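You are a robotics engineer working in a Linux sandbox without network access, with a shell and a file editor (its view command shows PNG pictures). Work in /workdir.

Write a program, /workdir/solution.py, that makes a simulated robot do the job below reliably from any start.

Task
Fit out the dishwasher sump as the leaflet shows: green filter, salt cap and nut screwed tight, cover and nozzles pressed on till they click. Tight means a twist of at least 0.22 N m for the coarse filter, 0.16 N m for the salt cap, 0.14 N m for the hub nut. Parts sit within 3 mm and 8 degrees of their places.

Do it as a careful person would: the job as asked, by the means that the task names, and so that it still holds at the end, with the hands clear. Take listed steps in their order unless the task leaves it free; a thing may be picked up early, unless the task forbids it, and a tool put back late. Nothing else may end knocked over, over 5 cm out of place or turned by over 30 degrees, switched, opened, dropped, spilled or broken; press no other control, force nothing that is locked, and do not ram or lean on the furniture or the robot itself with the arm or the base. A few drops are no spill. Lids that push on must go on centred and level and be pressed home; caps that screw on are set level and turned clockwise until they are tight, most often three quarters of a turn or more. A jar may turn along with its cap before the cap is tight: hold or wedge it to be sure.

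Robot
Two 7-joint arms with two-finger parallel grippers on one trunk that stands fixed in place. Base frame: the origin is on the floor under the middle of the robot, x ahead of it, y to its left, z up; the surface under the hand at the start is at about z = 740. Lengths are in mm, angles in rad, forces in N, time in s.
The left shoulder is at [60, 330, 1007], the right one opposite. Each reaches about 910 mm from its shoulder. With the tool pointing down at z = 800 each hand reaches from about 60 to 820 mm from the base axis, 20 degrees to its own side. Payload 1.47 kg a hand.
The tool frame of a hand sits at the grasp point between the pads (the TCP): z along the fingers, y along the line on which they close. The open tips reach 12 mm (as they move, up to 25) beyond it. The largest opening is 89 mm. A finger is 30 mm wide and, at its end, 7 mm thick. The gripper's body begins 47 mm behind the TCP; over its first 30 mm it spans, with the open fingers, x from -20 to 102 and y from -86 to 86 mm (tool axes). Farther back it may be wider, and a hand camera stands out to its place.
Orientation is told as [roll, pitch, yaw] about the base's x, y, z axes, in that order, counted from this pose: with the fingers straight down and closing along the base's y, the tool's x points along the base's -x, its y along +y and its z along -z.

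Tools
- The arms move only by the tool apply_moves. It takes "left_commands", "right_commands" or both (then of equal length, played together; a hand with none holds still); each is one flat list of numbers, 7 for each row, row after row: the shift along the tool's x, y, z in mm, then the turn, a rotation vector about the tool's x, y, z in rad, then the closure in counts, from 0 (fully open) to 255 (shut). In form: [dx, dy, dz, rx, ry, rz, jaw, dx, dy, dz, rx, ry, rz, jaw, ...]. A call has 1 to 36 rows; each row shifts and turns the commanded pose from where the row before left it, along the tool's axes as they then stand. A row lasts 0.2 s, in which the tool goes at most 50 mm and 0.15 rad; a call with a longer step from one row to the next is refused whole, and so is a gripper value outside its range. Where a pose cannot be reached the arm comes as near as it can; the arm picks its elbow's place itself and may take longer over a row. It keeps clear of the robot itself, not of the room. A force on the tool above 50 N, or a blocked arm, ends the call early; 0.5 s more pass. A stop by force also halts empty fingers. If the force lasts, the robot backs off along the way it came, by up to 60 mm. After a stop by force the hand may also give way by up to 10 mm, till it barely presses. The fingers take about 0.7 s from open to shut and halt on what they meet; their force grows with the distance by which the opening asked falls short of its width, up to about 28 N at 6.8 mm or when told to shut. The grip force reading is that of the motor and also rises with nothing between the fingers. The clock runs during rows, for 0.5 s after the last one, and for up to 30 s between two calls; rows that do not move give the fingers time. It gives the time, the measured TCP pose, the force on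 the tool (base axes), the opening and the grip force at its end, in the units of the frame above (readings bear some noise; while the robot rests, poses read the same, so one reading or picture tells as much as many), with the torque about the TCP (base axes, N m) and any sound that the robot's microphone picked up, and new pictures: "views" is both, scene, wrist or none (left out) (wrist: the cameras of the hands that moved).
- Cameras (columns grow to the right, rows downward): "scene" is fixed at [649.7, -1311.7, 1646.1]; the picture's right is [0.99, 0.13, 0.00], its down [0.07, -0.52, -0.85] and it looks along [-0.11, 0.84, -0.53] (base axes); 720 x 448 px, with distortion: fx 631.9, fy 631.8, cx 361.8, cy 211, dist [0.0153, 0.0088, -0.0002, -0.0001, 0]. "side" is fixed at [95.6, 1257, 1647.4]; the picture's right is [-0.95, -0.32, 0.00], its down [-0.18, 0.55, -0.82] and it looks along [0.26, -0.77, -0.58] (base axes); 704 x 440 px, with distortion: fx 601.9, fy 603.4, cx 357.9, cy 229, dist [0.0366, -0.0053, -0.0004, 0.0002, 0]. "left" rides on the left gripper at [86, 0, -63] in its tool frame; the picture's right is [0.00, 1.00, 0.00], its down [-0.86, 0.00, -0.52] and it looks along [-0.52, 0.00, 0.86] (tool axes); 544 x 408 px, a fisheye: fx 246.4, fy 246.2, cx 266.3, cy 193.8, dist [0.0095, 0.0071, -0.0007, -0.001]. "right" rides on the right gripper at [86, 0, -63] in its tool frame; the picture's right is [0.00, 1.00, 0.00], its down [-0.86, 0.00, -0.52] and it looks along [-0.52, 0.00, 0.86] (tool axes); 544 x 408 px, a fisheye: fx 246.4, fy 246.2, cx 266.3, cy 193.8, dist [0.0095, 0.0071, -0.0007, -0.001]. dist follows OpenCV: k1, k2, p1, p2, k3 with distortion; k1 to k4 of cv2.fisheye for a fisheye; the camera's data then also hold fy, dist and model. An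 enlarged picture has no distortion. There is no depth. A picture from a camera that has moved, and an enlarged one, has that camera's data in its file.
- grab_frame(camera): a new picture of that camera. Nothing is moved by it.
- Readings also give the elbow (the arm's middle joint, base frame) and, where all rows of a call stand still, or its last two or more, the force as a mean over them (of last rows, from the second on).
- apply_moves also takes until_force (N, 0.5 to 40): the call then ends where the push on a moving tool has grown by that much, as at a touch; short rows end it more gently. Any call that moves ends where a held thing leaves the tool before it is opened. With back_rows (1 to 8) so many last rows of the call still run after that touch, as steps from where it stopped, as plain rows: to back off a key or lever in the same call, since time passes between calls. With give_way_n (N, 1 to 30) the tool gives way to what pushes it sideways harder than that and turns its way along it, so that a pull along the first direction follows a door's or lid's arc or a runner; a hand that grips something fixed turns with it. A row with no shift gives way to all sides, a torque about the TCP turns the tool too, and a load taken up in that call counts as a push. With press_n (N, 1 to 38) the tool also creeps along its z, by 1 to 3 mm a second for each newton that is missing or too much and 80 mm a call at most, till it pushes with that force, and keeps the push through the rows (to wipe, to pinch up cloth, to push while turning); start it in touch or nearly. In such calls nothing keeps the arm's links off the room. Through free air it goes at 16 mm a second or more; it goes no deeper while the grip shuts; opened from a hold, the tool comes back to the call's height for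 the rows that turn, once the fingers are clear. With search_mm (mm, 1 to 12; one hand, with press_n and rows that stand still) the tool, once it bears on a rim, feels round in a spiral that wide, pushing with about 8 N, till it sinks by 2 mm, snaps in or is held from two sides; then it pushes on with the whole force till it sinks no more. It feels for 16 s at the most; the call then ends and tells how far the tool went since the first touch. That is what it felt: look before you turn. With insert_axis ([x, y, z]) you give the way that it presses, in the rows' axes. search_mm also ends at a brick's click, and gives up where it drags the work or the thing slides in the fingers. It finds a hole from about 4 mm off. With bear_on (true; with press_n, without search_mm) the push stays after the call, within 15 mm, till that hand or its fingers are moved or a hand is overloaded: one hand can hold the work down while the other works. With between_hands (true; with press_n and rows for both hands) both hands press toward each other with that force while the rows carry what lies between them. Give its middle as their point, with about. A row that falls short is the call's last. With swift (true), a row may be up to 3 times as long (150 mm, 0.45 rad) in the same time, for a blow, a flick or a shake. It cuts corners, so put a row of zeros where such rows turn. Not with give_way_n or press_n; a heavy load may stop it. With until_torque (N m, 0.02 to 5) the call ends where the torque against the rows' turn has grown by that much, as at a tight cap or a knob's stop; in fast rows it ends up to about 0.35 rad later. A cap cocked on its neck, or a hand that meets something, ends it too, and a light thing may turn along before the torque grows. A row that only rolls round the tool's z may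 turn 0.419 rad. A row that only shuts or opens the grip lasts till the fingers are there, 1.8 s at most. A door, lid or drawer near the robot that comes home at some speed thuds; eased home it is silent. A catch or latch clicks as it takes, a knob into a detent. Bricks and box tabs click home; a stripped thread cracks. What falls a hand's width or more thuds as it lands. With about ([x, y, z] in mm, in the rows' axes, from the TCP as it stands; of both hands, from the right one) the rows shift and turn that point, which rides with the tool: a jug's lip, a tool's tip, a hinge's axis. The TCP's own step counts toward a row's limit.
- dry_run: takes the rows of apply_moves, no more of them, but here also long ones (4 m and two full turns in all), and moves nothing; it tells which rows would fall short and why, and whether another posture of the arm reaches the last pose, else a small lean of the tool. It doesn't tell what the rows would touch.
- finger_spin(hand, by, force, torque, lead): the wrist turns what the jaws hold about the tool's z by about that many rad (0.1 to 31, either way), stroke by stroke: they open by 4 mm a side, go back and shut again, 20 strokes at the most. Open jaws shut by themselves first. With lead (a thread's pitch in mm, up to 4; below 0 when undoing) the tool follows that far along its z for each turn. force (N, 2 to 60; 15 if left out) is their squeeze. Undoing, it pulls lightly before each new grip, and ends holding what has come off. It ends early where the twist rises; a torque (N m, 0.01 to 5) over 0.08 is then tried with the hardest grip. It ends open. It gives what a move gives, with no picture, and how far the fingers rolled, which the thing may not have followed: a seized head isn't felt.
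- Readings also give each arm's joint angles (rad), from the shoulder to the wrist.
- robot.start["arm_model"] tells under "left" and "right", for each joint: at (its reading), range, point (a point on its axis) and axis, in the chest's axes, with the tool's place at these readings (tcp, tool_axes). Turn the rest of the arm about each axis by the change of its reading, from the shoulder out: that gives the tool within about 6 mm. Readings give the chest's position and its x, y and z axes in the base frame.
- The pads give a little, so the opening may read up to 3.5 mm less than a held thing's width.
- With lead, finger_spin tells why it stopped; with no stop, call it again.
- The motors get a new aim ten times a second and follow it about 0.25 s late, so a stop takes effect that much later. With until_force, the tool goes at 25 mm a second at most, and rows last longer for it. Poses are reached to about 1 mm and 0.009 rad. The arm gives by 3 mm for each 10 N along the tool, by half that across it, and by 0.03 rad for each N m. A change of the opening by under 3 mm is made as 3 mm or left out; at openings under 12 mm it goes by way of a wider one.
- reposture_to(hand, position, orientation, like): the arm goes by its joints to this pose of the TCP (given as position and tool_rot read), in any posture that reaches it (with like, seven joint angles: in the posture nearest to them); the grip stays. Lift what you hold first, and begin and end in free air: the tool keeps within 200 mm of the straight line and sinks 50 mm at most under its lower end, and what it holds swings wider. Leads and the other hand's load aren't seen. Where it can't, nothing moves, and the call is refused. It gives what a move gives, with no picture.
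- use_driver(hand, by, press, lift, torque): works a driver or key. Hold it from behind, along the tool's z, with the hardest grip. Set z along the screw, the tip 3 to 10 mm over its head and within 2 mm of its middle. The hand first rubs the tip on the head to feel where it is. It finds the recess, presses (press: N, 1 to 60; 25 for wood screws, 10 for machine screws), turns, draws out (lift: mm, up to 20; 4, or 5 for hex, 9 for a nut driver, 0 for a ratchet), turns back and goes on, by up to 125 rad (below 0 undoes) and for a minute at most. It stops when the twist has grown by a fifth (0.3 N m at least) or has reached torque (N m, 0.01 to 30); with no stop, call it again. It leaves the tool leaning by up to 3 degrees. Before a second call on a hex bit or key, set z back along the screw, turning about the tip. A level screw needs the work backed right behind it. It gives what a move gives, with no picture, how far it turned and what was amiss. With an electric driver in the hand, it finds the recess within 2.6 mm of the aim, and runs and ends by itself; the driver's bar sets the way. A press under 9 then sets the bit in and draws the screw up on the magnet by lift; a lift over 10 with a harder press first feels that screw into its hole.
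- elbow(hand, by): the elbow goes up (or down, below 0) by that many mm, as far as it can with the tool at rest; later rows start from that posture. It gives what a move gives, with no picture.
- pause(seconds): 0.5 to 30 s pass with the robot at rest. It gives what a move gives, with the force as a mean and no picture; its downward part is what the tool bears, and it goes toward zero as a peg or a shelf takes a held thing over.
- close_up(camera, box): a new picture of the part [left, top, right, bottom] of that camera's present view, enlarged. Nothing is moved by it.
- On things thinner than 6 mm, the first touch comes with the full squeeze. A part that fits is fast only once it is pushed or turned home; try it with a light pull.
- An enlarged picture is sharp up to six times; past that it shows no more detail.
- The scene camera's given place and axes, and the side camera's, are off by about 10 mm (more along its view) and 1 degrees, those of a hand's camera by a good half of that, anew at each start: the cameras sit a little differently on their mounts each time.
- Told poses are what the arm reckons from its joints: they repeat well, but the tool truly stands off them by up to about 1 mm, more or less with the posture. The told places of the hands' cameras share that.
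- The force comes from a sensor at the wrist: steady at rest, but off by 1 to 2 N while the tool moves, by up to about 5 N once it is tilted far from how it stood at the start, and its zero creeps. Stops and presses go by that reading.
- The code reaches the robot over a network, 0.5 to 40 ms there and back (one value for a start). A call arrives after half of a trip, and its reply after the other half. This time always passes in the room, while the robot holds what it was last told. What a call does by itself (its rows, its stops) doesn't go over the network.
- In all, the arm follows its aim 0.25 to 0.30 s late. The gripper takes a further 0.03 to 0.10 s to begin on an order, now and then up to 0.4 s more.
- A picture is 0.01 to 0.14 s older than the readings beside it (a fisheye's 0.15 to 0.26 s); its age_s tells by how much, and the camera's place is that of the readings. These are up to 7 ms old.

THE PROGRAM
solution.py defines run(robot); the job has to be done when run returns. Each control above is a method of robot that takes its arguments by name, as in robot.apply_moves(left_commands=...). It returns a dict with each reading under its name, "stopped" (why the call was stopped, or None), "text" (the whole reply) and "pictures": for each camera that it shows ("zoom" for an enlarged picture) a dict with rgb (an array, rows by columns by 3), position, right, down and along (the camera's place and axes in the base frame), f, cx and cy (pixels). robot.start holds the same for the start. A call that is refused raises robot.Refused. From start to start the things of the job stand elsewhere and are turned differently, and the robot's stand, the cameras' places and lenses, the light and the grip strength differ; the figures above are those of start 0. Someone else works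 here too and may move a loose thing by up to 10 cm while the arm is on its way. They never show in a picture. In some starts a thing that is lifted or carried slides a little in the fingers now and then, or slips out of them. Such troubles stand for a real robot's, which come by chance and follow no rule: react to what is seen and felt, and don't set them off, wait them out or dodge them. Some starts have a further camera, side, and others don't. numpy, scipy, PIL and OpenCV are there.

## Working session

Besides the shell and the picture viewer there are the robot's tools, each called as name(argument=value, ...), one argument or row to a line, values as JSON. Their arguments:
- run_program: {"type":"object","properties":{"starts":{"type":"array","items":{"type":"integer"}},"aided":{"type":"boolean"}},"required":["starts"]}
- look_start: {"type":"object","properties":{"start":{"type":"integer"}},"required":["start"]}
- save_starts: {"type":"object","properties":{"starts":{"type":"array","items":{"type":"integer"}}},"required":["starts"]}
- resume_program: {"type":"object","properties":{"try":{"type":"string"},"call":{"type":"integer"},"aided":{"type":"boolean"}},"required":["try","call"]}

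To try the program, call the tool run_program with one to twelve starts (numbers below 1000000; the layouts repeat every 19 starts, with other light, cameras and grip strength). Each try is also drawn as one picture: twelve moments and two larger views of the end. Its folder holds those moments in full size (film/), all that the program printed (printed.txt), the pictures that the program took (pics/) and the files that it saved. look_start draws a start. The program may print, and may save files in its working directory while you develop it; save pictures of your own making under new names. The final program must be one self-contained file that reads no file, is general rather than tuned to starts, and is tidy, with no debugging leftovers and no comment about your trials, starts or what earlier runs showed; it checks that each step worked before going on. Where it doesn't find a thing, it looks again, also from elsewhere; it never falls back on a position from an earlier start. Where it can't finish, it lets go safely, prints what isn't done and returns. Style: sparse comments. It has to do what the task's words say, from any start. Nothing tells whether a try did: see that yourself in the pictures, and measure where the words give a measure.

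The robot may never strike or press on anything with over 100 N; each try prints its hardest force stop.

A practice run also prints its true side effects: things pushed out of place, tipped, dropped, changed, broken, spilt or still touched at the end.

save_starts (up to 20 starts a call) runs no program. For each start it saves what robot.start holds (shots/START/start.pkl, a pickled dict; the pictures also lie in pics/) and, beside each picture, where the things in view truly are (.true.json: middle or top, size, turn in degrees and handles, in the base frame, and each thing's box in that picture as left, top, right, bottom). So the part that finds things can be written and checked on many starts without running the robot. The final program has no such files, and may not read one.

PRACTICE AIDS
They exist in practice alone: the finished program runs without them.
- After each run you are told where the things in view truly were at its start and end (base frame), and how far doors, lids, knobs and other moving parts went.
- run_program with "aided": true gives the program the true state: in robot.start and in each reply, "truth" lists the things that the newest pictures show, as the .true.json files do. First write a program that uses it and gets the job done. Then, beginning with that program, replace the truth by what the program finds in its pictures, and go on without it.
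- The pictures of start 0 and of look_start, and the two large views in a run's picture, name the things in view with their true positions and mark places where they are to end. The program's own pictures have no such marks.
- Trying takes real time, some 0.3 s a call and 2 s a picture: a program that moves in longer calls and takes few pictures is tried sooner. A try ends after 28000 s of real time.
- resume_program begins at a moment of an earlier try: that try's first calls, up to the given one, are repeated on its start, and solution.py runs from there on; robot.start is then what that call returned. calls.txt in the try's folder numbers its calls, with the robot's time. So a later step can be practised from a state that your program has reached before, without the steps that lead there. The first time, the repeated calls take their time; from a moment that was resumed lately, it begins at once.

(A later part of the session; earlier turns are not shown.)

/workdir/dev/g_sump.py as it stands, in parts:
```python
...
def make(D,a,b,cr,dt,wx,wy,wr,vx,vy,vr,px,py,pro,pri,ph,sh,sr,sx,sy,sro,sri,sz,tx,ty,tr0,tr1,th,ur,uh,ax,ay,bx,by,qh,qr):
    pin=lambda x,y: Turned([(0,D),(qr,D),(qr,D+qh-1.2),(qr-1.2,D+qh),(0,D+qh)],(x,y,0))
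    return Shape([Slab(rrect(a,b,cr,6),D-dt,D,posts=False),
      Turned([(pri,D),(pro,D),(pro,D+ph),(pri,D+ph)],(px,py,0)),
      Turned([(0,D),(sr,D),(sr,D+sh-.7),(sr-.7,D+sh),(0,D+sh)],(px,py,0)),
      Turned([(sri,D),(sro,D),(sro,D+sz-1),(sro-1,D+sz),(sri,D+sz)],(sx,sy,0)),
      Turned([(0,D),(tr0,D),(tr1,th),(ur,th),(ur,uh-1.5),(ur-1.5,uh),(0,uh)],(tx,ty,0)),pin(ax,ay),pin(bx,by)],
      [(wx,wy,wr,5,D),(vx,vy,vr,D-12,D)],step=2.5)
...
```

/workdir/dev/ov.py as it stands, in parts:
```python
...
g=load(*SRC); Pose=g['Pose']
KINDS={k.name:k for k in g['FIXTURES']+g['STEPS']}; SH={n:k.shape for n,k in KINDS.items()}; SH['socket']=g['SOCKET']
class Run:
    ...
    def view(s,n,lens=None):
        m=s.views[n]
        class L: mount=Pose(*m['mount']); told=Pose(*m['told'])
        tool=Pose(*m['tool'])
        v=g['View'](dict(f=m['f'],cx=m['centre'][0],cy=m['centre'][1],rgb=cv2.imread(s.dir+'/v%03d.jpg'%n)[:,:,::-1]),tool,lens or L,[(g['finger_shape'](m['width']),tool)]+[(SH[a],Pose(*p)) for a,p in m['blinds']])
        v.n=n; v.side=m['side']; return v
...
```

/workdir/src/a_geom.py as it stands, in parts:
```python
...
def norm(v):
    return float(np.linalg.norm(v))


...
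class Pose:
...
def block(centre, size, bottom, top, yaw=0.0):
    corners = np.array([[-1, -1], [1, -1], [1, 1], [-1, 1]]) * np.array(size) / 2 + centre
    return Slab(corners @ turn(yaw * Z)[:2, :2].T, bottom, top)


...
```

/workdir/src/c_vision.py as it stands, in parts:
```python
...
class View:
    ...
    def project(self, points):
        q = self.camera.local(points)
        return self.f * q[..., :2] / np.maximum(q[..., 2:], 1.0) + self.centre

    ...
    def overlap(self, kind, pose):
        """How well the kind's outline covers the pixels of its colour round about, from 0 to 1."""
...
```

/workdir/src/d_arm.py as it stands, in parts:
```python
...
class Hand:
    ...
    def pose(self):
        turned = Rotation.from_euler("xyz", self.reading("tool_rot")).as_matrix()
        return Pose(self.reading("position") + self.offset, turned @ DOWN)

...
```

```bash
cd /workdir; awk '($1>=268 && $1<=315) || ($1>=955 && $1<=980) || ($1>=1105 && $1<=1135)' runs/041_start0/log.txt | sed -E 's/(left|right) joints allow[^]]*\]//; s/ +/ /g' | grep -v repos | cut -c1-120
```

```text
 268 386.3 . l apply 1 [567.1 28.2 831.9] F [ 0. -0.2 -0.1] Tz 0.01 w 70.4 
 269 387.5 . l apply 3 [567.4 27.9 862.2] F [ 0. 0.2 -0.1] Tz -0.01 w 70.4 
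 269 387.5 < insert False cpu 0.2
 269 387.5 > sits left salt cap
 270 388.4 . l apply 1 [567.5 27.8 862.5] F [ 0.3 0.1 -0.2] Tz -0.01 w 88.4 
 273 390.7 fit#57 sits salt cap v [57] score 0.77 [567.03 28.33 806.55] tilt 0.3>162 yaw 74.4 moved [ 0.08 -0.02 0.64] [
 273 390.7 < sits True cpu 0.2
 273 390.7 > screw salt cap
 274 391.9 . l apply 1 [582.9 20.2 894.3] F [ 0.2 0.2 -0.2] Tz 0.0 w 69.5 
 277 394.0 fit#58 sight_sump sump v [58] score 0.44 [525.92 111.24 740.03] tilt 0.1>-133 yaw -90.6 moved [0.07 0.35 0.12
 278 396.2 . l apply 8 {'until_force': 6} [567.2 29.1 832.6] F [ 0. -0.3 -0.2] Tz 0.0 w 69.5 
 279 397.0 . l apply 1 [567.2 29. 832.8] F [ 0. -0.3 -0.2] Tz 0.0 w 69.5 
 280 398.4 . l apply 1 [566.8 28.2 833. ] F [-2.5 -1.2 1.5] Tz 0.03 w 56.4 
 281 402.2 . l apply 16 {'until_torque': 0.1} [566.9 28.2 832. ] F [-3.2 -0.8 2.1] Tz 0.05 w 56.4 
 282 403.1 . l apply 1 [567.7 29. 831.2] F [ 0. 0. -0.3] Tz 0.0 w 69.5 
 283 407.3 . l apply 18 [567.5 28.7 831.3] F [ 0.4 -0.1 -0.1] Tz 0.0 w 69.5 
 284 409.0 . l apply 1 [567.3 27.9 831.5] F [-1.5 -2.1 -0.1] Tz 0.04 w 56.8 
 285 412.7 . l apply 16 {'until_torque': 0.1} [566.2 28. 829.9] F [-2.1 -2.6 0.1] Tz 0.02 w 56.8 
 286 413.9 . l apply 1 [567.9 29.1 829.6] F [ 0. 0. -0.1] Tz 0.0 w 69.2 
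 287 418.1 . l apply 18 [567.7 28.4 829.8] F [ 0.3 -0.6 0. ] Tz 0.0 w 69.2 
 288 419.5 . l apply 1 [566.9 27.9 830. ] F [-2. -1.3 1.8] Tz -0.01 w 56.4 
 289 424.1 . l apply 16 {'until_torque': 0.1} [566.3 27.8 828.6] F [-2.6 -1.3 2. ] Tz 0.03 w 56.4 
 290 425.1 . l apply 1 [567.2 29.3 827.4] F [-0.1 0. -0.3] Tz 0.0 w 69.5 
 291 429.2 . l apply 18 [567.7 29. 827.7] F [ 0.2 -0.1 -0.2] Tz -0.01 w 69.5 
 292 430.9 . l apply 1 [566.5 27.9 828.3] F [-2. -2.4 0.5] Tz 0.0 w 56.4 
 293 434.6 . l apply 16 {'until_torque': 0.1} [566.1 27.8 827. ] F [-3.2 -2.3 2.1] Tz 0.03 w 56.4 
 294 436.0 . l apply 1 [566.1 27.8 826.9] F [-0.1 -0.1 -0.1] Tz -0.01 w 69.5 
 295 440.2 . l apply 18 [567.5 28.9 826. ] F [-0.1 0. 0. ] Tz 0.0 w 69.5 
 296 441.9 . l apply 1 [566.6 27.7 826.7] F [-2. -2. 0.] Tz -0.01 w 56.8 
 297 443.6 . l apply 26 {'until_torque': 0.1} [566.5 27.6 826.6] F [-0.6 -0.6 0. ] Tz -0.06 w 56.8 / stopped in row 5 (l
 298 444.8 . l apply 3 [566.5 27.6 826.6] F [-0.5 -0.4 -0.1] Tz 0.11 w 56.8 
 299 445.9 . l apply 3 [566.5 27.6 826.6] F [-0.4 -0.3 -0.3] Tz 0.12 w 56.8 
 300 447.1 . l apply 3 [566.5 27.6 826.6] F [-0.3 -0.2 -0.2] Tz 0.15 w 56.8 
 301 448.3 . l apply 3 [566.5 27.6 826.6] F [-0.3 0. -0.3] Tz 0.17 w 56.8 
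 302 449.4 . l apply 3 [566.5 27.6 826.5] F [-0.4 0. -0.1] Tz 0.17 w 56.8 
 303 450.6 . l apply 3 [566.5 27.6 826.5] F [-0.2 0.1 -0.2] Tz 0.2 w 56.8 
 304 451.7 . l apply 3 [566.5 27.6 826.5] F [-0.2 -0.1 -0.1] Tz 0.21 w 56.8 
 305 452.9 . l apply 3 [566.5 27.6 826.5] F [-0.1 -0.2 -0.1] Tz 0.21 w 56.8 
 306 454.1 . l apply 3 [566.5 27.5 826.5] F [ 0. -0.2 -0.4] Tz 0.25 w 56.8 
 307 455.2 . l apply 3 [566.5 27.5 826.5] F [-0.1 -0.2 -0.4] Tz 0.27 w 56.8 
 308 456.4 . l apply 3 [566.4 27.5 826.5] F [-0.1 -0.2 -0.2] Tz 0.27 w 56.8 
 309 457.5 . l apply 3 [566.4 27.5 826.4] F [ 0. -0.5 -0.1] Tz 0.29 w 56.8 
 310 458.5 . l apply 1 [566.4 27.5 826.5] F [ 0.2 -0.2 0. ] Tz 0.0 w 69.2 
 311 459.6 . l apply 3 [566.6 27.6 856.5] F [-0.1 0.4 -0.3] Tz 0.0 w 69.2 
 311 459.6 < screw left cpu 0.4
 311 459.6 > sits left salt cap
 312 460.6 . l apply 1 [566.7 27.5 856.6] F [ 0. 0.3 -0.4] Tz 0.0 w 88.7 
 315 463.0 fit#59 sits salt cap v [59] score 0.76 [566.35 27.9 800.53] tilt 0.2>169 yaw -82.9 moved [-0.78 -0.92 0.51] [
 315 463.0 < sits True cpu 0.2
 315 463.0 ===== sieve plate cpu 60
 315 463.0 > study left sieve plate
 957 1388.7 fit#180 sits coarse filter v [244] score 0.73 [501.93 166.3 775.75] tilt 0.9>-152 yaw -0.1 moved [-0.01 0.17
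 957 1388.7 < sits True cpu 0.2
 957 1388.7 > screw coarse filter
 958 1390.1 . l apply 1 [524.1 171.1 894.1] F [ 0. -0.2 -0.6] Tz -0.01 w 60.0 
 961 1394.0 fit#181 sight_sump sump v [245] score 0.67 [526.53 110.98 739.98] tilt 0.0>-45 yaw -91.0 moved [ 0.91 0.42 -
 962 1396.2 . l apply 8 {'until_force': 6} [502.3 166.2 846.4] F [-0.1 0. -0.7] Tz 0.0 w 60.0 
 963 1399.7 . l apply 15 [502.5 166.5 845.9] F [ 0.3 -0.2 -0.5] Tz 0.0 w 60.0 
 964 1401.1 . l apply 1 [502.5 166.3 845.9] F [ 0.1 -0.5 -0.6] Tz -0.01 w 8.0 
 965 1407.0 . l apply 23 {'until_torque': 0.13} [501.6 166.1 843.7] F [-2.8 0.5 0.3] Tz 0.04 w 8.0 
 966 1408.2 . l apply 1 [501.9 166.1 844.1] F [-0.1 -0.3 -0.9] Tz 0.0 w 59.7 
 967 1413.8 . l apply 25 [502.2 166.3 843.7] F [ 0.1 0.3 -0.3] Tz -0.01 w 59.7 
 968 1414.9 . l apply 1 [502.2 166.1 843.7] F [-0.9 0.4 0.1] Tz 0.02 w 8.0 
 969 1417.1 . l apply 8 {'until_torque': 0.13} [502. 166.1 843.1] F [ 0. -0.3 -0.3] Tz 0.0 w 8.0 
 970 1420.8 . l apply 26 {'until_torque': 0.13} [501.9 166. 842.7] F [ 0.3 0.7 -0.6] Tz -0.02 w 8.0 / stopped in row 17 
 971 1422.0 . l apply 3 [501.9 166.1 842.7] F [-0.2 -0.2 -0.7] Tz 0.2 w 8.0 
 972 1423.1 . l apply 3 [501.9 166.1 842.7] F [ 0. -0.2 -0.7] Tz 0.25 w 8.0 
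 973 1424.3 . l apply 3 [501.9 166.1 842.7] F [-0.3 -0.5 -0.6] Tz 0.12 w 8.0 
 974 1425.5 . l apply 3 [501.9 166.1 842.7] F [ 0.2 -0.3 -0.5] Tz 0.47 w 8.0 
 975 1426.6 . l apply 1 [501.9 166. 842.7] F [ 0.2 0. -0.7] Tz -0.01 w 60.9 
 976 1427.8 . l apply 3 [502. 166. 872.8] F [ 0.1 -0.1 -0.5] Tz -0.01 w 60.9 
 976 1427.8 < screw left cpu 0.3
 976 1427.8 > sits left coarse filter
 977 1428.9 . l apply 1 [501.9 166.2 872.7] F [ 0.1 0. -0.4] Tz -0.01 w 88.7 
 980 1431.2 fit#182 sits coarse filter v [246] score 0.69 [502.04 166.81 772.3 ] tilt 0.3>43 yaw 81.2 moved [-0.37 0.49 
 980 1431.2 < sits True cpu 0.2
 980 1431.2 ===== bearing ring cpu 145
 980 1431.2 > study right bearing ring
1105 1629.3 . r apply 1 [573.1 109.2 896. ] F [-0.6 -0.4 -0.1] Tz -0.01 w 29.9 
1106 1641.0 . r apply 36 {'until_torque': 0.08} [573.3 108.8 894.3] F [ 0.1 0.3 -3.7] Tz 0.0 w 29.9 
1107 1642.8 . r apply 1 [573.1 109. 896.2] F [-0.5 0. -0.2] Tz -0.02 w 42.0 
1108 1650.5 . r apply 36 [573.8 109.1 893. ] F [-0.5 -0.1 -0.3] Tz -0.01 w 42.0 
1109 1651.7 . r apply 3 [574. 108.9 893.2] F [-0.3 0.2 0.1] Tz -0.02 w 42.0 
1110 1652.6 . r apply 1 [574.1 108.8 892.8] F [ 0.1 0.9 -0.2] Tz -0.02 w 29.6 
1111 1664.4 . r apply 36 {'until_torque': 0.08} [573.6 109.6 891.2] F [-0.3 3. -0.3] Tz 0.02 w 29.6 
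1112 1665.3 . r apply 1 [573.9 108.9 893. ] F [-0.3 -0.2 -0.1] Tz 0.0 w 42.3 
1113 1673.1 . r apply 36 [573.5 108.6 893. ] F [-0.3 0. 0. ] Tz 0.0 w 42.3 
1114 1674.3 . r apply 3 [573.6 109.1 892.8] F [-0.6 0.1 -0.6] Tz -0.02 w 42.3 
1115 1675.4 . r apply 1 [573.7 109. 892.5] F [ 0. 0.6 -0.2] Tz -0.01 w 29.9 
1116 1682.0 . r apply 20 {'until_torque': 0.08} [573.1 109.1 891.6] F [-2.8 -1.3 -0.4] Tz 0.01 w 29.9 
1117 1684.0 . r apply 26 {'until_torque': 0.08} [573.2 109.2 891.5] F [-1.2 -1. -0.5] Tz -0.12 w 29.9 / stopped in row 7
1118 1685.2 . r apply 3 [573.2 109.2 891.5] F [-0.6 -0.4 -0.3] Tz 0.11 w 29.9 
1119 1686.3 . r apply 3 [573.2 109.2 891.5] F [-0.4 -0.2 -0.4] Tz 0.12 w 29.9 
1120 1687.5 . r apply 3 [573.2 109.2 891.5] F [-0.4 -0.2 -0.4] Tz 0.14 w 29.9 
1121 1688.7 . r apply 3 [573.2 109.2 891.5] F [-0.4 -0.1 -0.3] Tz 0.16 w 29.9 
1122 1689.8 . r apply 3 [573.2 109.2 891.5] F [-0.6 -0.1 -0.5] Tz 0.13 w 29.9 
1123 1691.0 . r apply 3 [573.2 109.2 891.5] F [-0.6 0. -0.3] Tz 0.17 w 29.9 
1124 1692.1 . r apply 3 [573.2 109.2 891.5] F [-0.4 -0.1 -0.4] Tz 0.19 w 29.9 
1125 1693.3 . r apply 3 [573.2 109.2 891.5] F [-0.4 -0.2 -0.3] Tz 0.19 w 29.9 
1126 1694.4 . r apply 3 [573.2 109.2 891.5] F [-0.5 -0.2 -0.2] Tz 0.22 w 29.9 
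1127 1695.6 . r apply 3 [573.2 109.3 891.5] F [-0.4 -0.2 -0.4] Tz 0.23 w 29.9 
1128 1696.8 . r apply 3 [573.2 109.3 891.5] F [-0.4 -0.3 -0.3] Tz 0.24 w 29.9 
1129 1697.9 . r apply 3 [573.2 109.3 891.5] F [-0.4 -0.2 -0.4] Tz 0.22 w 29.9 
1130 1699.1 . r apply 1 [573.2 109.2 891.4] F [-0.6 0. -0.4] Tz -0.02 w 42.0 
1131 1700.2 . r apply 3 [573.3 109.6 921.5] F [-0.6 0. -0.7] Tz -0.01 w 42.0 
1131 1700.2 < screw right cpu 0.5
1131 1700.2 > sits right hub nut
1132 1701.4 . r apply 1 [573.3 109.5 921.5] F [-0.4 -0.1 -0.3] Tz -0.01 w 88.4 
1135 1704.8 fit#207 sits hub nut v [269] score 0.76 [574.69 110.21 861.07] tilt 0.2>-76 yaw -140.9 moved [ 0.3 0.36 -0.0
1135 1704.8 < sits True cpu 0.3
1135 1704.8 ===== teal nozzle cpu 156
1135 1704.8 > study right teal nozzle
```

```bash
cd /workdir; cat dev/ov.py; cat py; cat > /tmp/a.py <<'EOF'
from ov import *
r = Run('041_start0')
for i, f in enumerate(r.d['fits']):
    if f['by'] == 'study':
        k = KINDS[f['name']]; vs = [r.view(n) for n in f['views']]; p = g['Pose'](*f['pose'])
        ov = [v.overlap(k, p) for v in vs]
        print(i, f['name'], f['views'], 'score %.2f agree %.2f' % (f['score'], f['score'] - np.mean(ov)), np.round(ov, 2), 'tilt %.0f' % np.degrees(g['angle'](p.axis, g['Z'])))
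EOF
./py /tmp/a.py 2>&1 | awk 'NR%1==0' | head -70
```

```text
"""ov.py run out [-c cols] [-s size] items... ; item = fit number (all its views) or vN (bare view) or fN:k"""
import sys; from off import *; import cv2; from mont import mont
SRC=('src/a_geom.py','src/b_parts.py','src/c_vision.py','src/c2_spot.py','src/d_arm.py','src/e_plan.py','src/f_robot.py','src/g_job.py')
g=load(*SRC); Pose=g['Pose']
KINDS={k.name:k for k in g['FIXTURES']+g['STEPS']}; SH={n:k.shape for n,k in KINDS.items()}; SH['socket']=g['SOCKET']
class Run:
    def __init__(s,name):
        s.dir=sorted(glob.glob('/workdir/runs/'+name+'*'))[-1]; s.__dict__.update(pickle.load(open(s.dir+'/dev.pkl','rb'))); s.cache={}
    def view(s,n,lens=None):
        m=s.views[n]
        class L: mount=Pose(*m['mount']); told=Pose(*m['told'])
        tool=Pose(*m['tool'])
        v=g['View'](dict(f=m['f'],cx=m['centre'][0],cy=m['centre'][1],rgb=cv2.imread(s.dir+'/v%03d.jpg'%n)[:,:,::-1]),tool,lens or L,[(g['finger_shape'](m['width']),tool)]+[(SH[a],Pose(*p)) for a,p in m['blinds']])
        v.n=n; v.side=m['side']; return v
def draw(v,items,text=''):
    im=v.rgb[:,:,::-1].copy()
    for shape,pose in items:
        P,_=v.edges(shape,pose)
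        for u in v.project(pose(P)): cv2.circle(im,tuple(int(x) for x in u*16),12,(255,0,255),-1,cv2.LINE_AA,4)
    im=cv2.rotate(im,cv2.ROTATE_180)
    cv2.putText(im,text,(3,14),0,0.5,(0,0,0),3);cv2.putText(im,text,(3,14),0,0.5,(0,255,255),1)
    return im
if __name__=='__main__':
    a=sys.argv[1:]; r=Run(a[0]); out=a[1]; a=a[2:]; kw=dict(cols=4)
    while a[0].startswith('-'):
        kw[{'-c':'cols','-s':'size'}[a[0]]]=int(a[1]); a=a[2:]
    ims=[]
    for it in a:
        if it[0]=='v':
            lo,_,hi=it[1:].partition('-'); ims+=[draw(r.view(n),[],'v%d'%n) for n in range(int(lo),int(hi or lo)+1)]
        else:
            f=r.fits[int(it.split(':')[0])]; vs=f['views'] if ':' not in it else [f['views'][int(it.split(':')[1])]]
            ims+=[draw(r.view(n),[(SH[f['name']],Pose(*f['pose']))],'#%s %s v%d %.2f'%(it,f['by'],n,f['score'])) for n in vs]
    mont(ims,out,label=False,**kw)
#!/bin/bash
PYTHONPATH=$PYTHONPATH:/workdir/dev:/workdir OMP_NUM_THREADS=1 OPENBLAS_NUM_THREADS=1 exec python3 "$@"
Traceback (most recent call last):
  File "/tmp/a.py", line 3, in <module>
    for i, f in enumerate(r.d['fits']):
                          ^^^
AttributeError: 'Run' object has no attribute 'd'
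```

```bash
cd /workdir; sed -i "s/r.d\['fits'\]/r.fits/" /tmp/a.py; ./py /tmp/a.py 2>&1 | awk '{k=$2 $3; if (c[k]++<9) print}'
```

```text
28 check valve [30, 31] score 1.80 agree 0.82 [0.98 0.99] tilt 0
35 impeller [37, 38] score 1.30 agree 0.66 [0.68 0.6 ] tilt 0
36 impeller [37, 38] score 1.30 agree 0.66 [0.68 0.6 ] tilt 0
46 pump cover [44, 45] score 1.54 agree 0.67 [0.86 0.87] tilt 12
52 salt cap [51, 52] score 1.77 agree 0.83 [0.94 0.94] tilt 14
60 sieve plate [60, 61] score 1.22 agree 0.60 [0.68 0.57] tilt 0
61 sieve plate [60, 61] score 1.22 agree 0.60 [0.68 0.57] tilt 0
68 fine filter [67, 68] score 0.87 agree 0.53 [0.32 0.36] tilt 1
69 fine filter [67, 68] score 0.87 agree 0.53 [0.32 0.35] tilt 1
73 fine filter [71, 72] score 0.89 agree 0.55 [0.32 0.36] tilt 1
74 fine filter [71, 72] score 0.88 agree 0.54 [0.32 0.36] tilt 0
81 fine filter [91, 92] score 0.90 agree 0.59 [0.27 0.35] tilt 0
82 fine filter [91, 92] score 0.90 agree 0.59 [0.27 0.35] tilt 0
83 fine filter [93, 94] score 0.63 agree 0.15 [0.45 0.5 ] tilt 93
84 fine filter [93, 94] score 0.63 agree 0.15 [0.45 0.5 ] tilt 93
85 fine filter [95, 96] score 0.60 agree 0.09 [0.52 0.49] tilt 85
173 coarse filter [238, 239] score 1.02 agree 0.59 [0.35 0.53] tilt 0
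174 coarse filter [238, 239] score 0.99 agree 0.56 [0.34 0.53] tilt 1
183 bearing ring [247, 248] score 1.45 agree 0.73 [0.76 0.68] tilt 0
190 spray arm [254, 255] score 1.23 agree 0.57 [0.79 0.53] tilt 1
191 spray arm [254, 255] score 1.23 agree 0.57 [0.79 0.53] tilt 1
198 hub nut [261, 262] score 1.31 agree 0.68 [0.61 0.66] tilt 0
199 hub nut [261, 262] score 1.30 agree 0.67 [0.61 0.65] tilt 0
208 teal nozzle [270, 271] score 1.56 agree 0.76 [0.81 0.79] tilt 90
212 teal nozzle [274, 275] score 1.47 agree 0.72 [0.75 0.75] tilt 90
223 teal nozzle [282, 283] score 1.48 agree 0.65 [0.8  0.86] tilt 90
227 teal nozzle [286, 287] score 1.52 agree 0.76 [0.72 0.81] tilt 90
237 teal nozzle [294, 295] score 1.12 agree 0.43 [0.81 0.59] tilt 30
238 teal nozzle [294, 295] score 1.12 agree 0.43 [0.81 0.59] tilt 30
255 teal nozzle [308, 309] score 1.11 agree 0.36 [0.67 0.83] tilt 89
256 teal nozzle [308, 309] score 1.30 agree 0.47 [0.8  0.85] tilt 28
259 teal nozzle [312, 313] score 1.55 agree 0.68 [0.89 0.84] tilt 90
```

```bash
cd /workdir; grep -E "check_grip|sits (check|imp|pump|salt|sieve|fine|coarse|bear|spray|hub)" runs/041_start0/log.txt | grep -v teal | grep fit# | awk '{print $3,$4,$5,$6,$8,$9,$10,$11}' | tr '\n' ';' | cut -c1-2200; ./py dev/ov.py 041_start0 /tmp/o.png -c 4 -s 400 68:0 173:0 180 182 190:0 198:0 207 60:0
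```

```text
fit#31 check_grip check valve [33] score 0.74 [648.5;fit#32 check_grip check valve [34] score 0.69 [473.63;fit#34 sits check valve [36] score 0.80 [471.92;fit#39 check_grip impeller v score 0.64 [674.85 384.17;fit#40 check_grip impeller v score 0.69 [472.49 74.7;fit#42 sits impeller v score 0.32 [471.79 74.73;fit#43 sits impeller v score 0.29 [471.82 74.53;fit#44 sits impeller v score 0.25 [473.36 74.76;fit#45 sits impeller v score 0.33 [472.53 74.18;fit#48 check_grip pump cover [47] score 0.72 [529.65;fit#49 check_grip pump cover [48] score 0.72 [473.18;fit#51 sits pump cover [50] score 0.72 [470.95;fit#54 check_grip salt cap [54] score 0.89 [348.17;fit#55 check_grip salt cap [55] score 0.85 [567.49;fit#57 sits salt cap [57] score 0.77 [567.03;fit#59 sits salt cap [59] score 0.76 [566.35;fit#64 check_grip sieve plate [63] score 0.57 [625.96;fit#65 check_grip sieve plate [64] score 0.53 [502.45;fit#67 sits sieve plate [66] score 0.65 [501.83;fit#169 check_grip fine filter [234] score 0.50 [505.91;fit#170 check_grip fine filter [235] score 0.59 [501.72;fit#172 sits fine filter [237] score 0.65 [499.99;fit#177 check_grip coarse filter [241] score 0.61 [498.33;fit#178 check_grip coarse filter [242] score 0.68 [501.39;fit#180 sits coarse filter [244] score 0.73 [501.93;fit#182 sits coarse filter [246] score 0.69 [502.04;fit#186 check_grip bearing ring [250] score 0.61 [;fit#187 check_grip bearing ring [251] score 0.67 [573.89;fit#189 sits bearing ring [253] score 0.82 [573.86;fit#194 check_grip spray arm [257] score 0.71 [;fit#195 check_grip spray arm [258] score 0.67 [574.22;fit#197 sits spray arm [260] score 0.45 [575.34;fit#202 check_grip hub nut [264] score 0.61 [;fit#203 check_grip hub nut [265] score 0.57 [574.51;fit#205 sits hub nut [267] score 0.70 [575.66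;fit#207 sits hub nut [269] score 0.76 [574.69;
```

View /tmp/o.png

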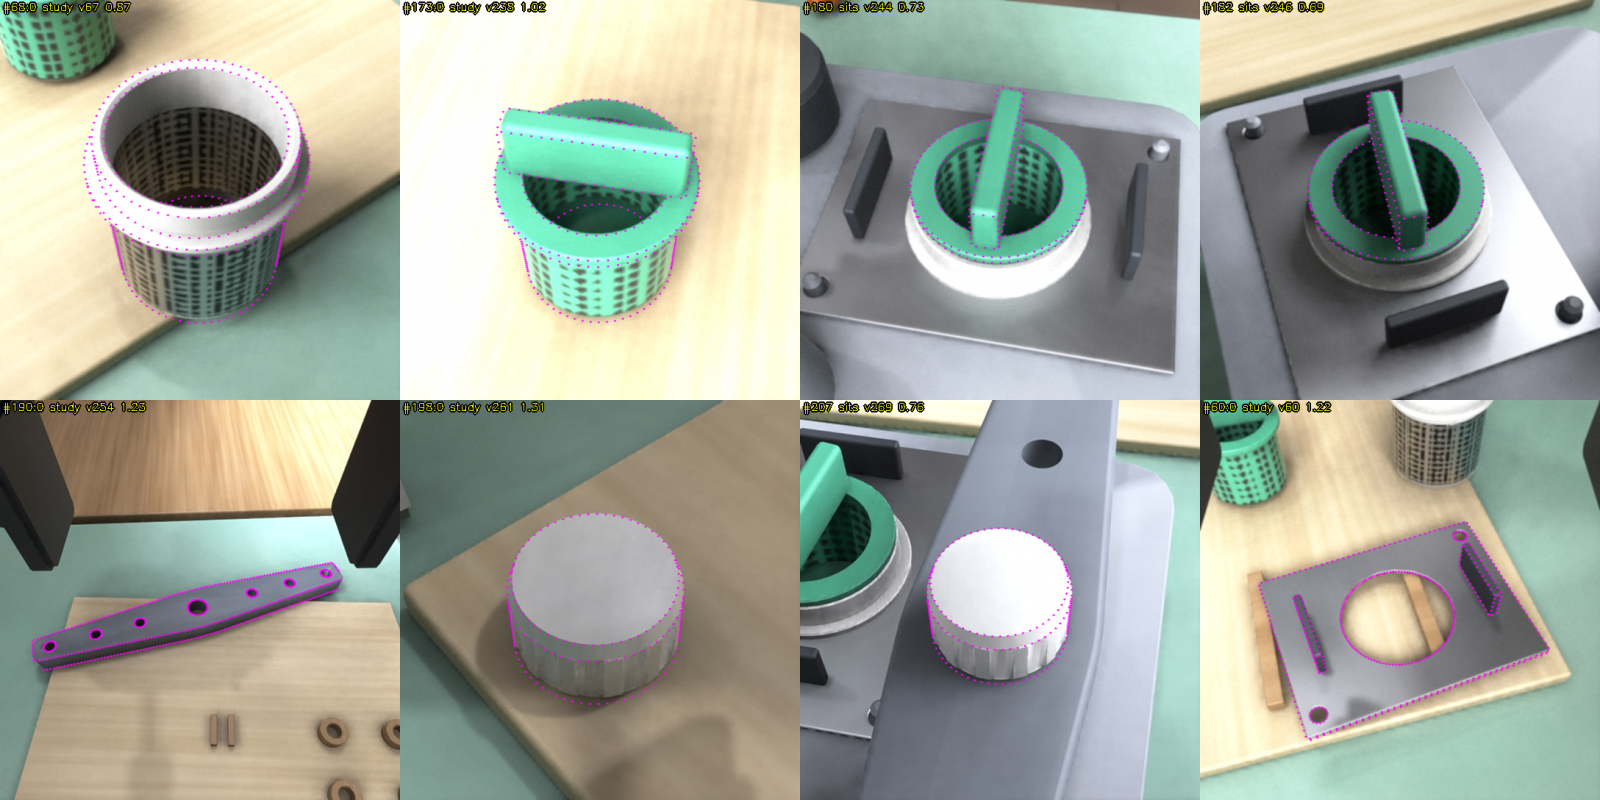

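```bash
cd /workdir; cat > dev/rz.py <<'EOF'
from ov import *
from scipy.optimize import minimize
def heat(views, pose, rs, zs, near=None):
    a=np.linspace(0,2*np.pi,120,endpoint=False); u=np.c_[np.cos(a),np.sin(a),0*a]; H=np.zeros((len(zs),len(rs)))
    for v in views:
        t=cv2.GaussianBlur(16*np.sqrt(v.rgb.astype(np.float32)+8),(0,0),0.9)
        gx,gy=cv2.Sobel(t,-1,1,0)/8,cv2.Sobel(t,-1,0,1)/8
        for i,z in enumerate(zs):
            P=pose(rs[:,None,None]*u+[0,0,z]); px=v.project(P); d=np.roll(px,-1,1)-np.roll(px,1,1); n=g['unit'](d[...,::-1]*[1,-1])
            m=px.astype(np.float32); e=np.linalg.norm(cv2.remap(gx,m,None,1)*n[...,:1]+cv2.remap(gy,m,None,1)*n[...,1:],axis=2)
            H[i]+=(e**2/(e**2+16)).mean(1)
    return H/len(views)
r=Run('041_start0'); ims=[]
for name,fs,rs,zs in (('fine filter',[68,73,81],np.arange(21,34,.1),np.arange(-3,64,.2)),('hub nut',[198],np.arange(10,18,.1),np.arange(-3,20,.1)),('coarse filter',[173],np.arange(17,30,.1),np.arange(-3,48,.2))):
    fs=[i for i,f in enumerate(r.fits) if f['name']==name and f['by']=='study' and f['score']>0.75][:24]
    ns=sorted({n for i in fs for n in r.fits[i]['views']}); vs=[r.view(n) for n in ns]
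    p=Pose(*r.fits[fs[0]]['pose']); p=Pose([*p(KINDS[name].shape.centre)[:2],748],np.eye(3))
    def cost(x):
        rr,zz={'fine filter':([24.5,25,25.5,26,26.5,27,27.5],[59.5,60]),'hub nut':([13.8,14,14.2],[16,16.3]),'coarse filter':([20,27.5],[44])}[name]
        return -(heat(vs[:6],p+[x[0],x[1],0],np.array(rr),np.array(zz))**3).sum()
    x=minimize(cost,[0,0],method='Nelder-Mead',options=dict(initial_simplex=[[0,0],[.4,0],[0,.4]],xatol=.03,fatol=1)).x
    H=heat(vs,p+[x[0],x[1],0],rs,zs); print(name,ns,x)
    mx=(H==g['ndimage'].maximum_filter(H,size=(9,7)))&(H>0.25)
    print(sorted([(round(zs[i],1),round(rs[j],1),round(H[i,j],2)) for i,j in np.argwhere(mx)],key=lambda e:-e[2])[:16])
    ims.append(cv2.resize((np.clip(H[::-1]/H.max(),0,1)*255).astype(np.uint8),(330,800),interpolation=cv2.INTER_NEAREST))
cv2.imwrite('/tmp/o.png',np.hstack(ims))
EOF
./py dev/rz.py | sed 's/np.float64//g'
```

```text
fine filter [67, 68, 71, 72, 91, 92, 99, 100, 119, 120, 127, 128, 147, 148, 155, 156, 175, 176, 203, 204, 211, 212, 231, 232] [ 0.0793335  -0.12756348]
[((59.4), (24.5), (0.88)), ((62.0), (25.8), (0.7)), ((60.0), (27.6), (0.65)), ((41.4), (27.1), (0.63)), ((45.4), (23.9), (0.61)), ((40.0), (28.4), (0.59)), ((40.6), (27.8), (0.59)), ((49.8), (31.2), (0.59)), ((39.8), (26.4), (0.58)), ((28.4), (25.1), (0.57)), ((29.0), (24.6), (0.57)), ((37.8), (28.3), (0.57)), ((38.4), (27.6), (0.57)), ((39.2), (27.0), (0.57)), ((8.8), (21.8), (0.56)), ((27.2), (24.5), (0.56))]
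hub nut [261, 262] [0.39845734 0.5736969 ]
[((16.0), (13.9), (0.61)), ((13.8), (15.7), (0.4)), ((0.9), (14.5), (0.28)), ((2.0), (15.1), (0.28))]
coarse filter [238, 239] [0.15888672 0.40405273]
[((43.2), (27.4), (0.77)), ((43.8), (19.8), (0.71)), ((4.2), (23.4), (0.57)), ((6.6), (24.1), (0.55)), ((2.8), (23.0), (0.54)), ((-0.4), (21.7), (0.52)), ((39.2), (17.2), (0.51)), ((4.8), (21.4), (0.5)), ((11.0), (21.9), (0.49)), ((41.2), (18.4), (0.49)), ((-3.0), (20.3), (0.48)), ((6.0), (22.0), (0.48)), ((7.0), (21.4), (0.48)), ((8.2), (20.5), (0.48)), ((8.8), (23.4), (0.48)), ((10.0), (21.4), (0.48))]
```

```bash
cd /workdir; cat > dev/tune.py <<'EOF'
from ov import *
r=Run('041_start0'); T,S,block=g['Turned'],g['Shape'],g['block']
def tune(name,make,x,sets):
    data=[(Pose(*r.fits[i]['pose']),[r.view(n) for n in r.fits[i]['views']]) for i in sets]
    def sc(x):
        s=make(x); return np.mean([g['fit'](s,p,vs,(1,.7,.5,.4,.3),g['doubt']((3,3,.5),.02))[1] for p,vs in data])
    x=np.array(x,float); best=sc(x); print(name,'start %.3f'%best)
    for step in (.6,.3):
        for rep in range(2):
            for k in range(len(x)):
                for d in (step,-step):
                    y=x.copy(); y[k]+=d; s=sc(y)
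                    if s>best+.002: x,best=y,s; break
    print(name,'%.3f'%best,np.round(x,1))
tune('fine',lambda x:S([T([(x[0],0),(x[1]-1.2,0),(x[1],x[2]),(x[1],x[3]),(x[4],x[3]),(x[4],x[5]),(x[6],x[5]),(x[6],x[7]),(x[8],x[7]),(x[0],x[9])])],step=2.5),[24.4,27,1.5,48,31,51,27.5,60,25.2,59.2],[68,81,169,170,172])
tune('nut',lambda x:S([T([(0,0),(x[0],0),(x[1],x[2]),(x[1],x[3]),(x[4],x[5]),(0,x[5])])],step=1.5),[14,15,1,13,13.9,16],[198,202,203,205,207])
tune('coarse',lambda x:S([T([(0,0),(x[0],0),(x[1],x[2]),(x[1],x[3]),(x[4],x[3]),(x[4],x[5]),(x[6],x[5]),(x[6],3),(0,3)]),block((0,0),(x[7],x[8]),x[5],x[9])],step=2.5),[21.6,23.6,2,41,27.5,44,20,49,8,60],[173,177,178,180,182])
EOF
time ./py dev/tune.py
```

```text
fine start 0.576
fine 0.634 [24.4 27.   1.5 49.2 31.  51.3 27.5 60.  24.3 59.8]
nut start 0.743
nut 0.765 [13.4 15.   1.6 13.  13.9 16. ]
coarse start 0.676
coarse 0.726 [21.6 23.6  3.8 40.4 27.5 43.7 20.  48.4  8.  60. ]
real	0m8.478s
user	0m8.393s
sys	0m0.080s
```

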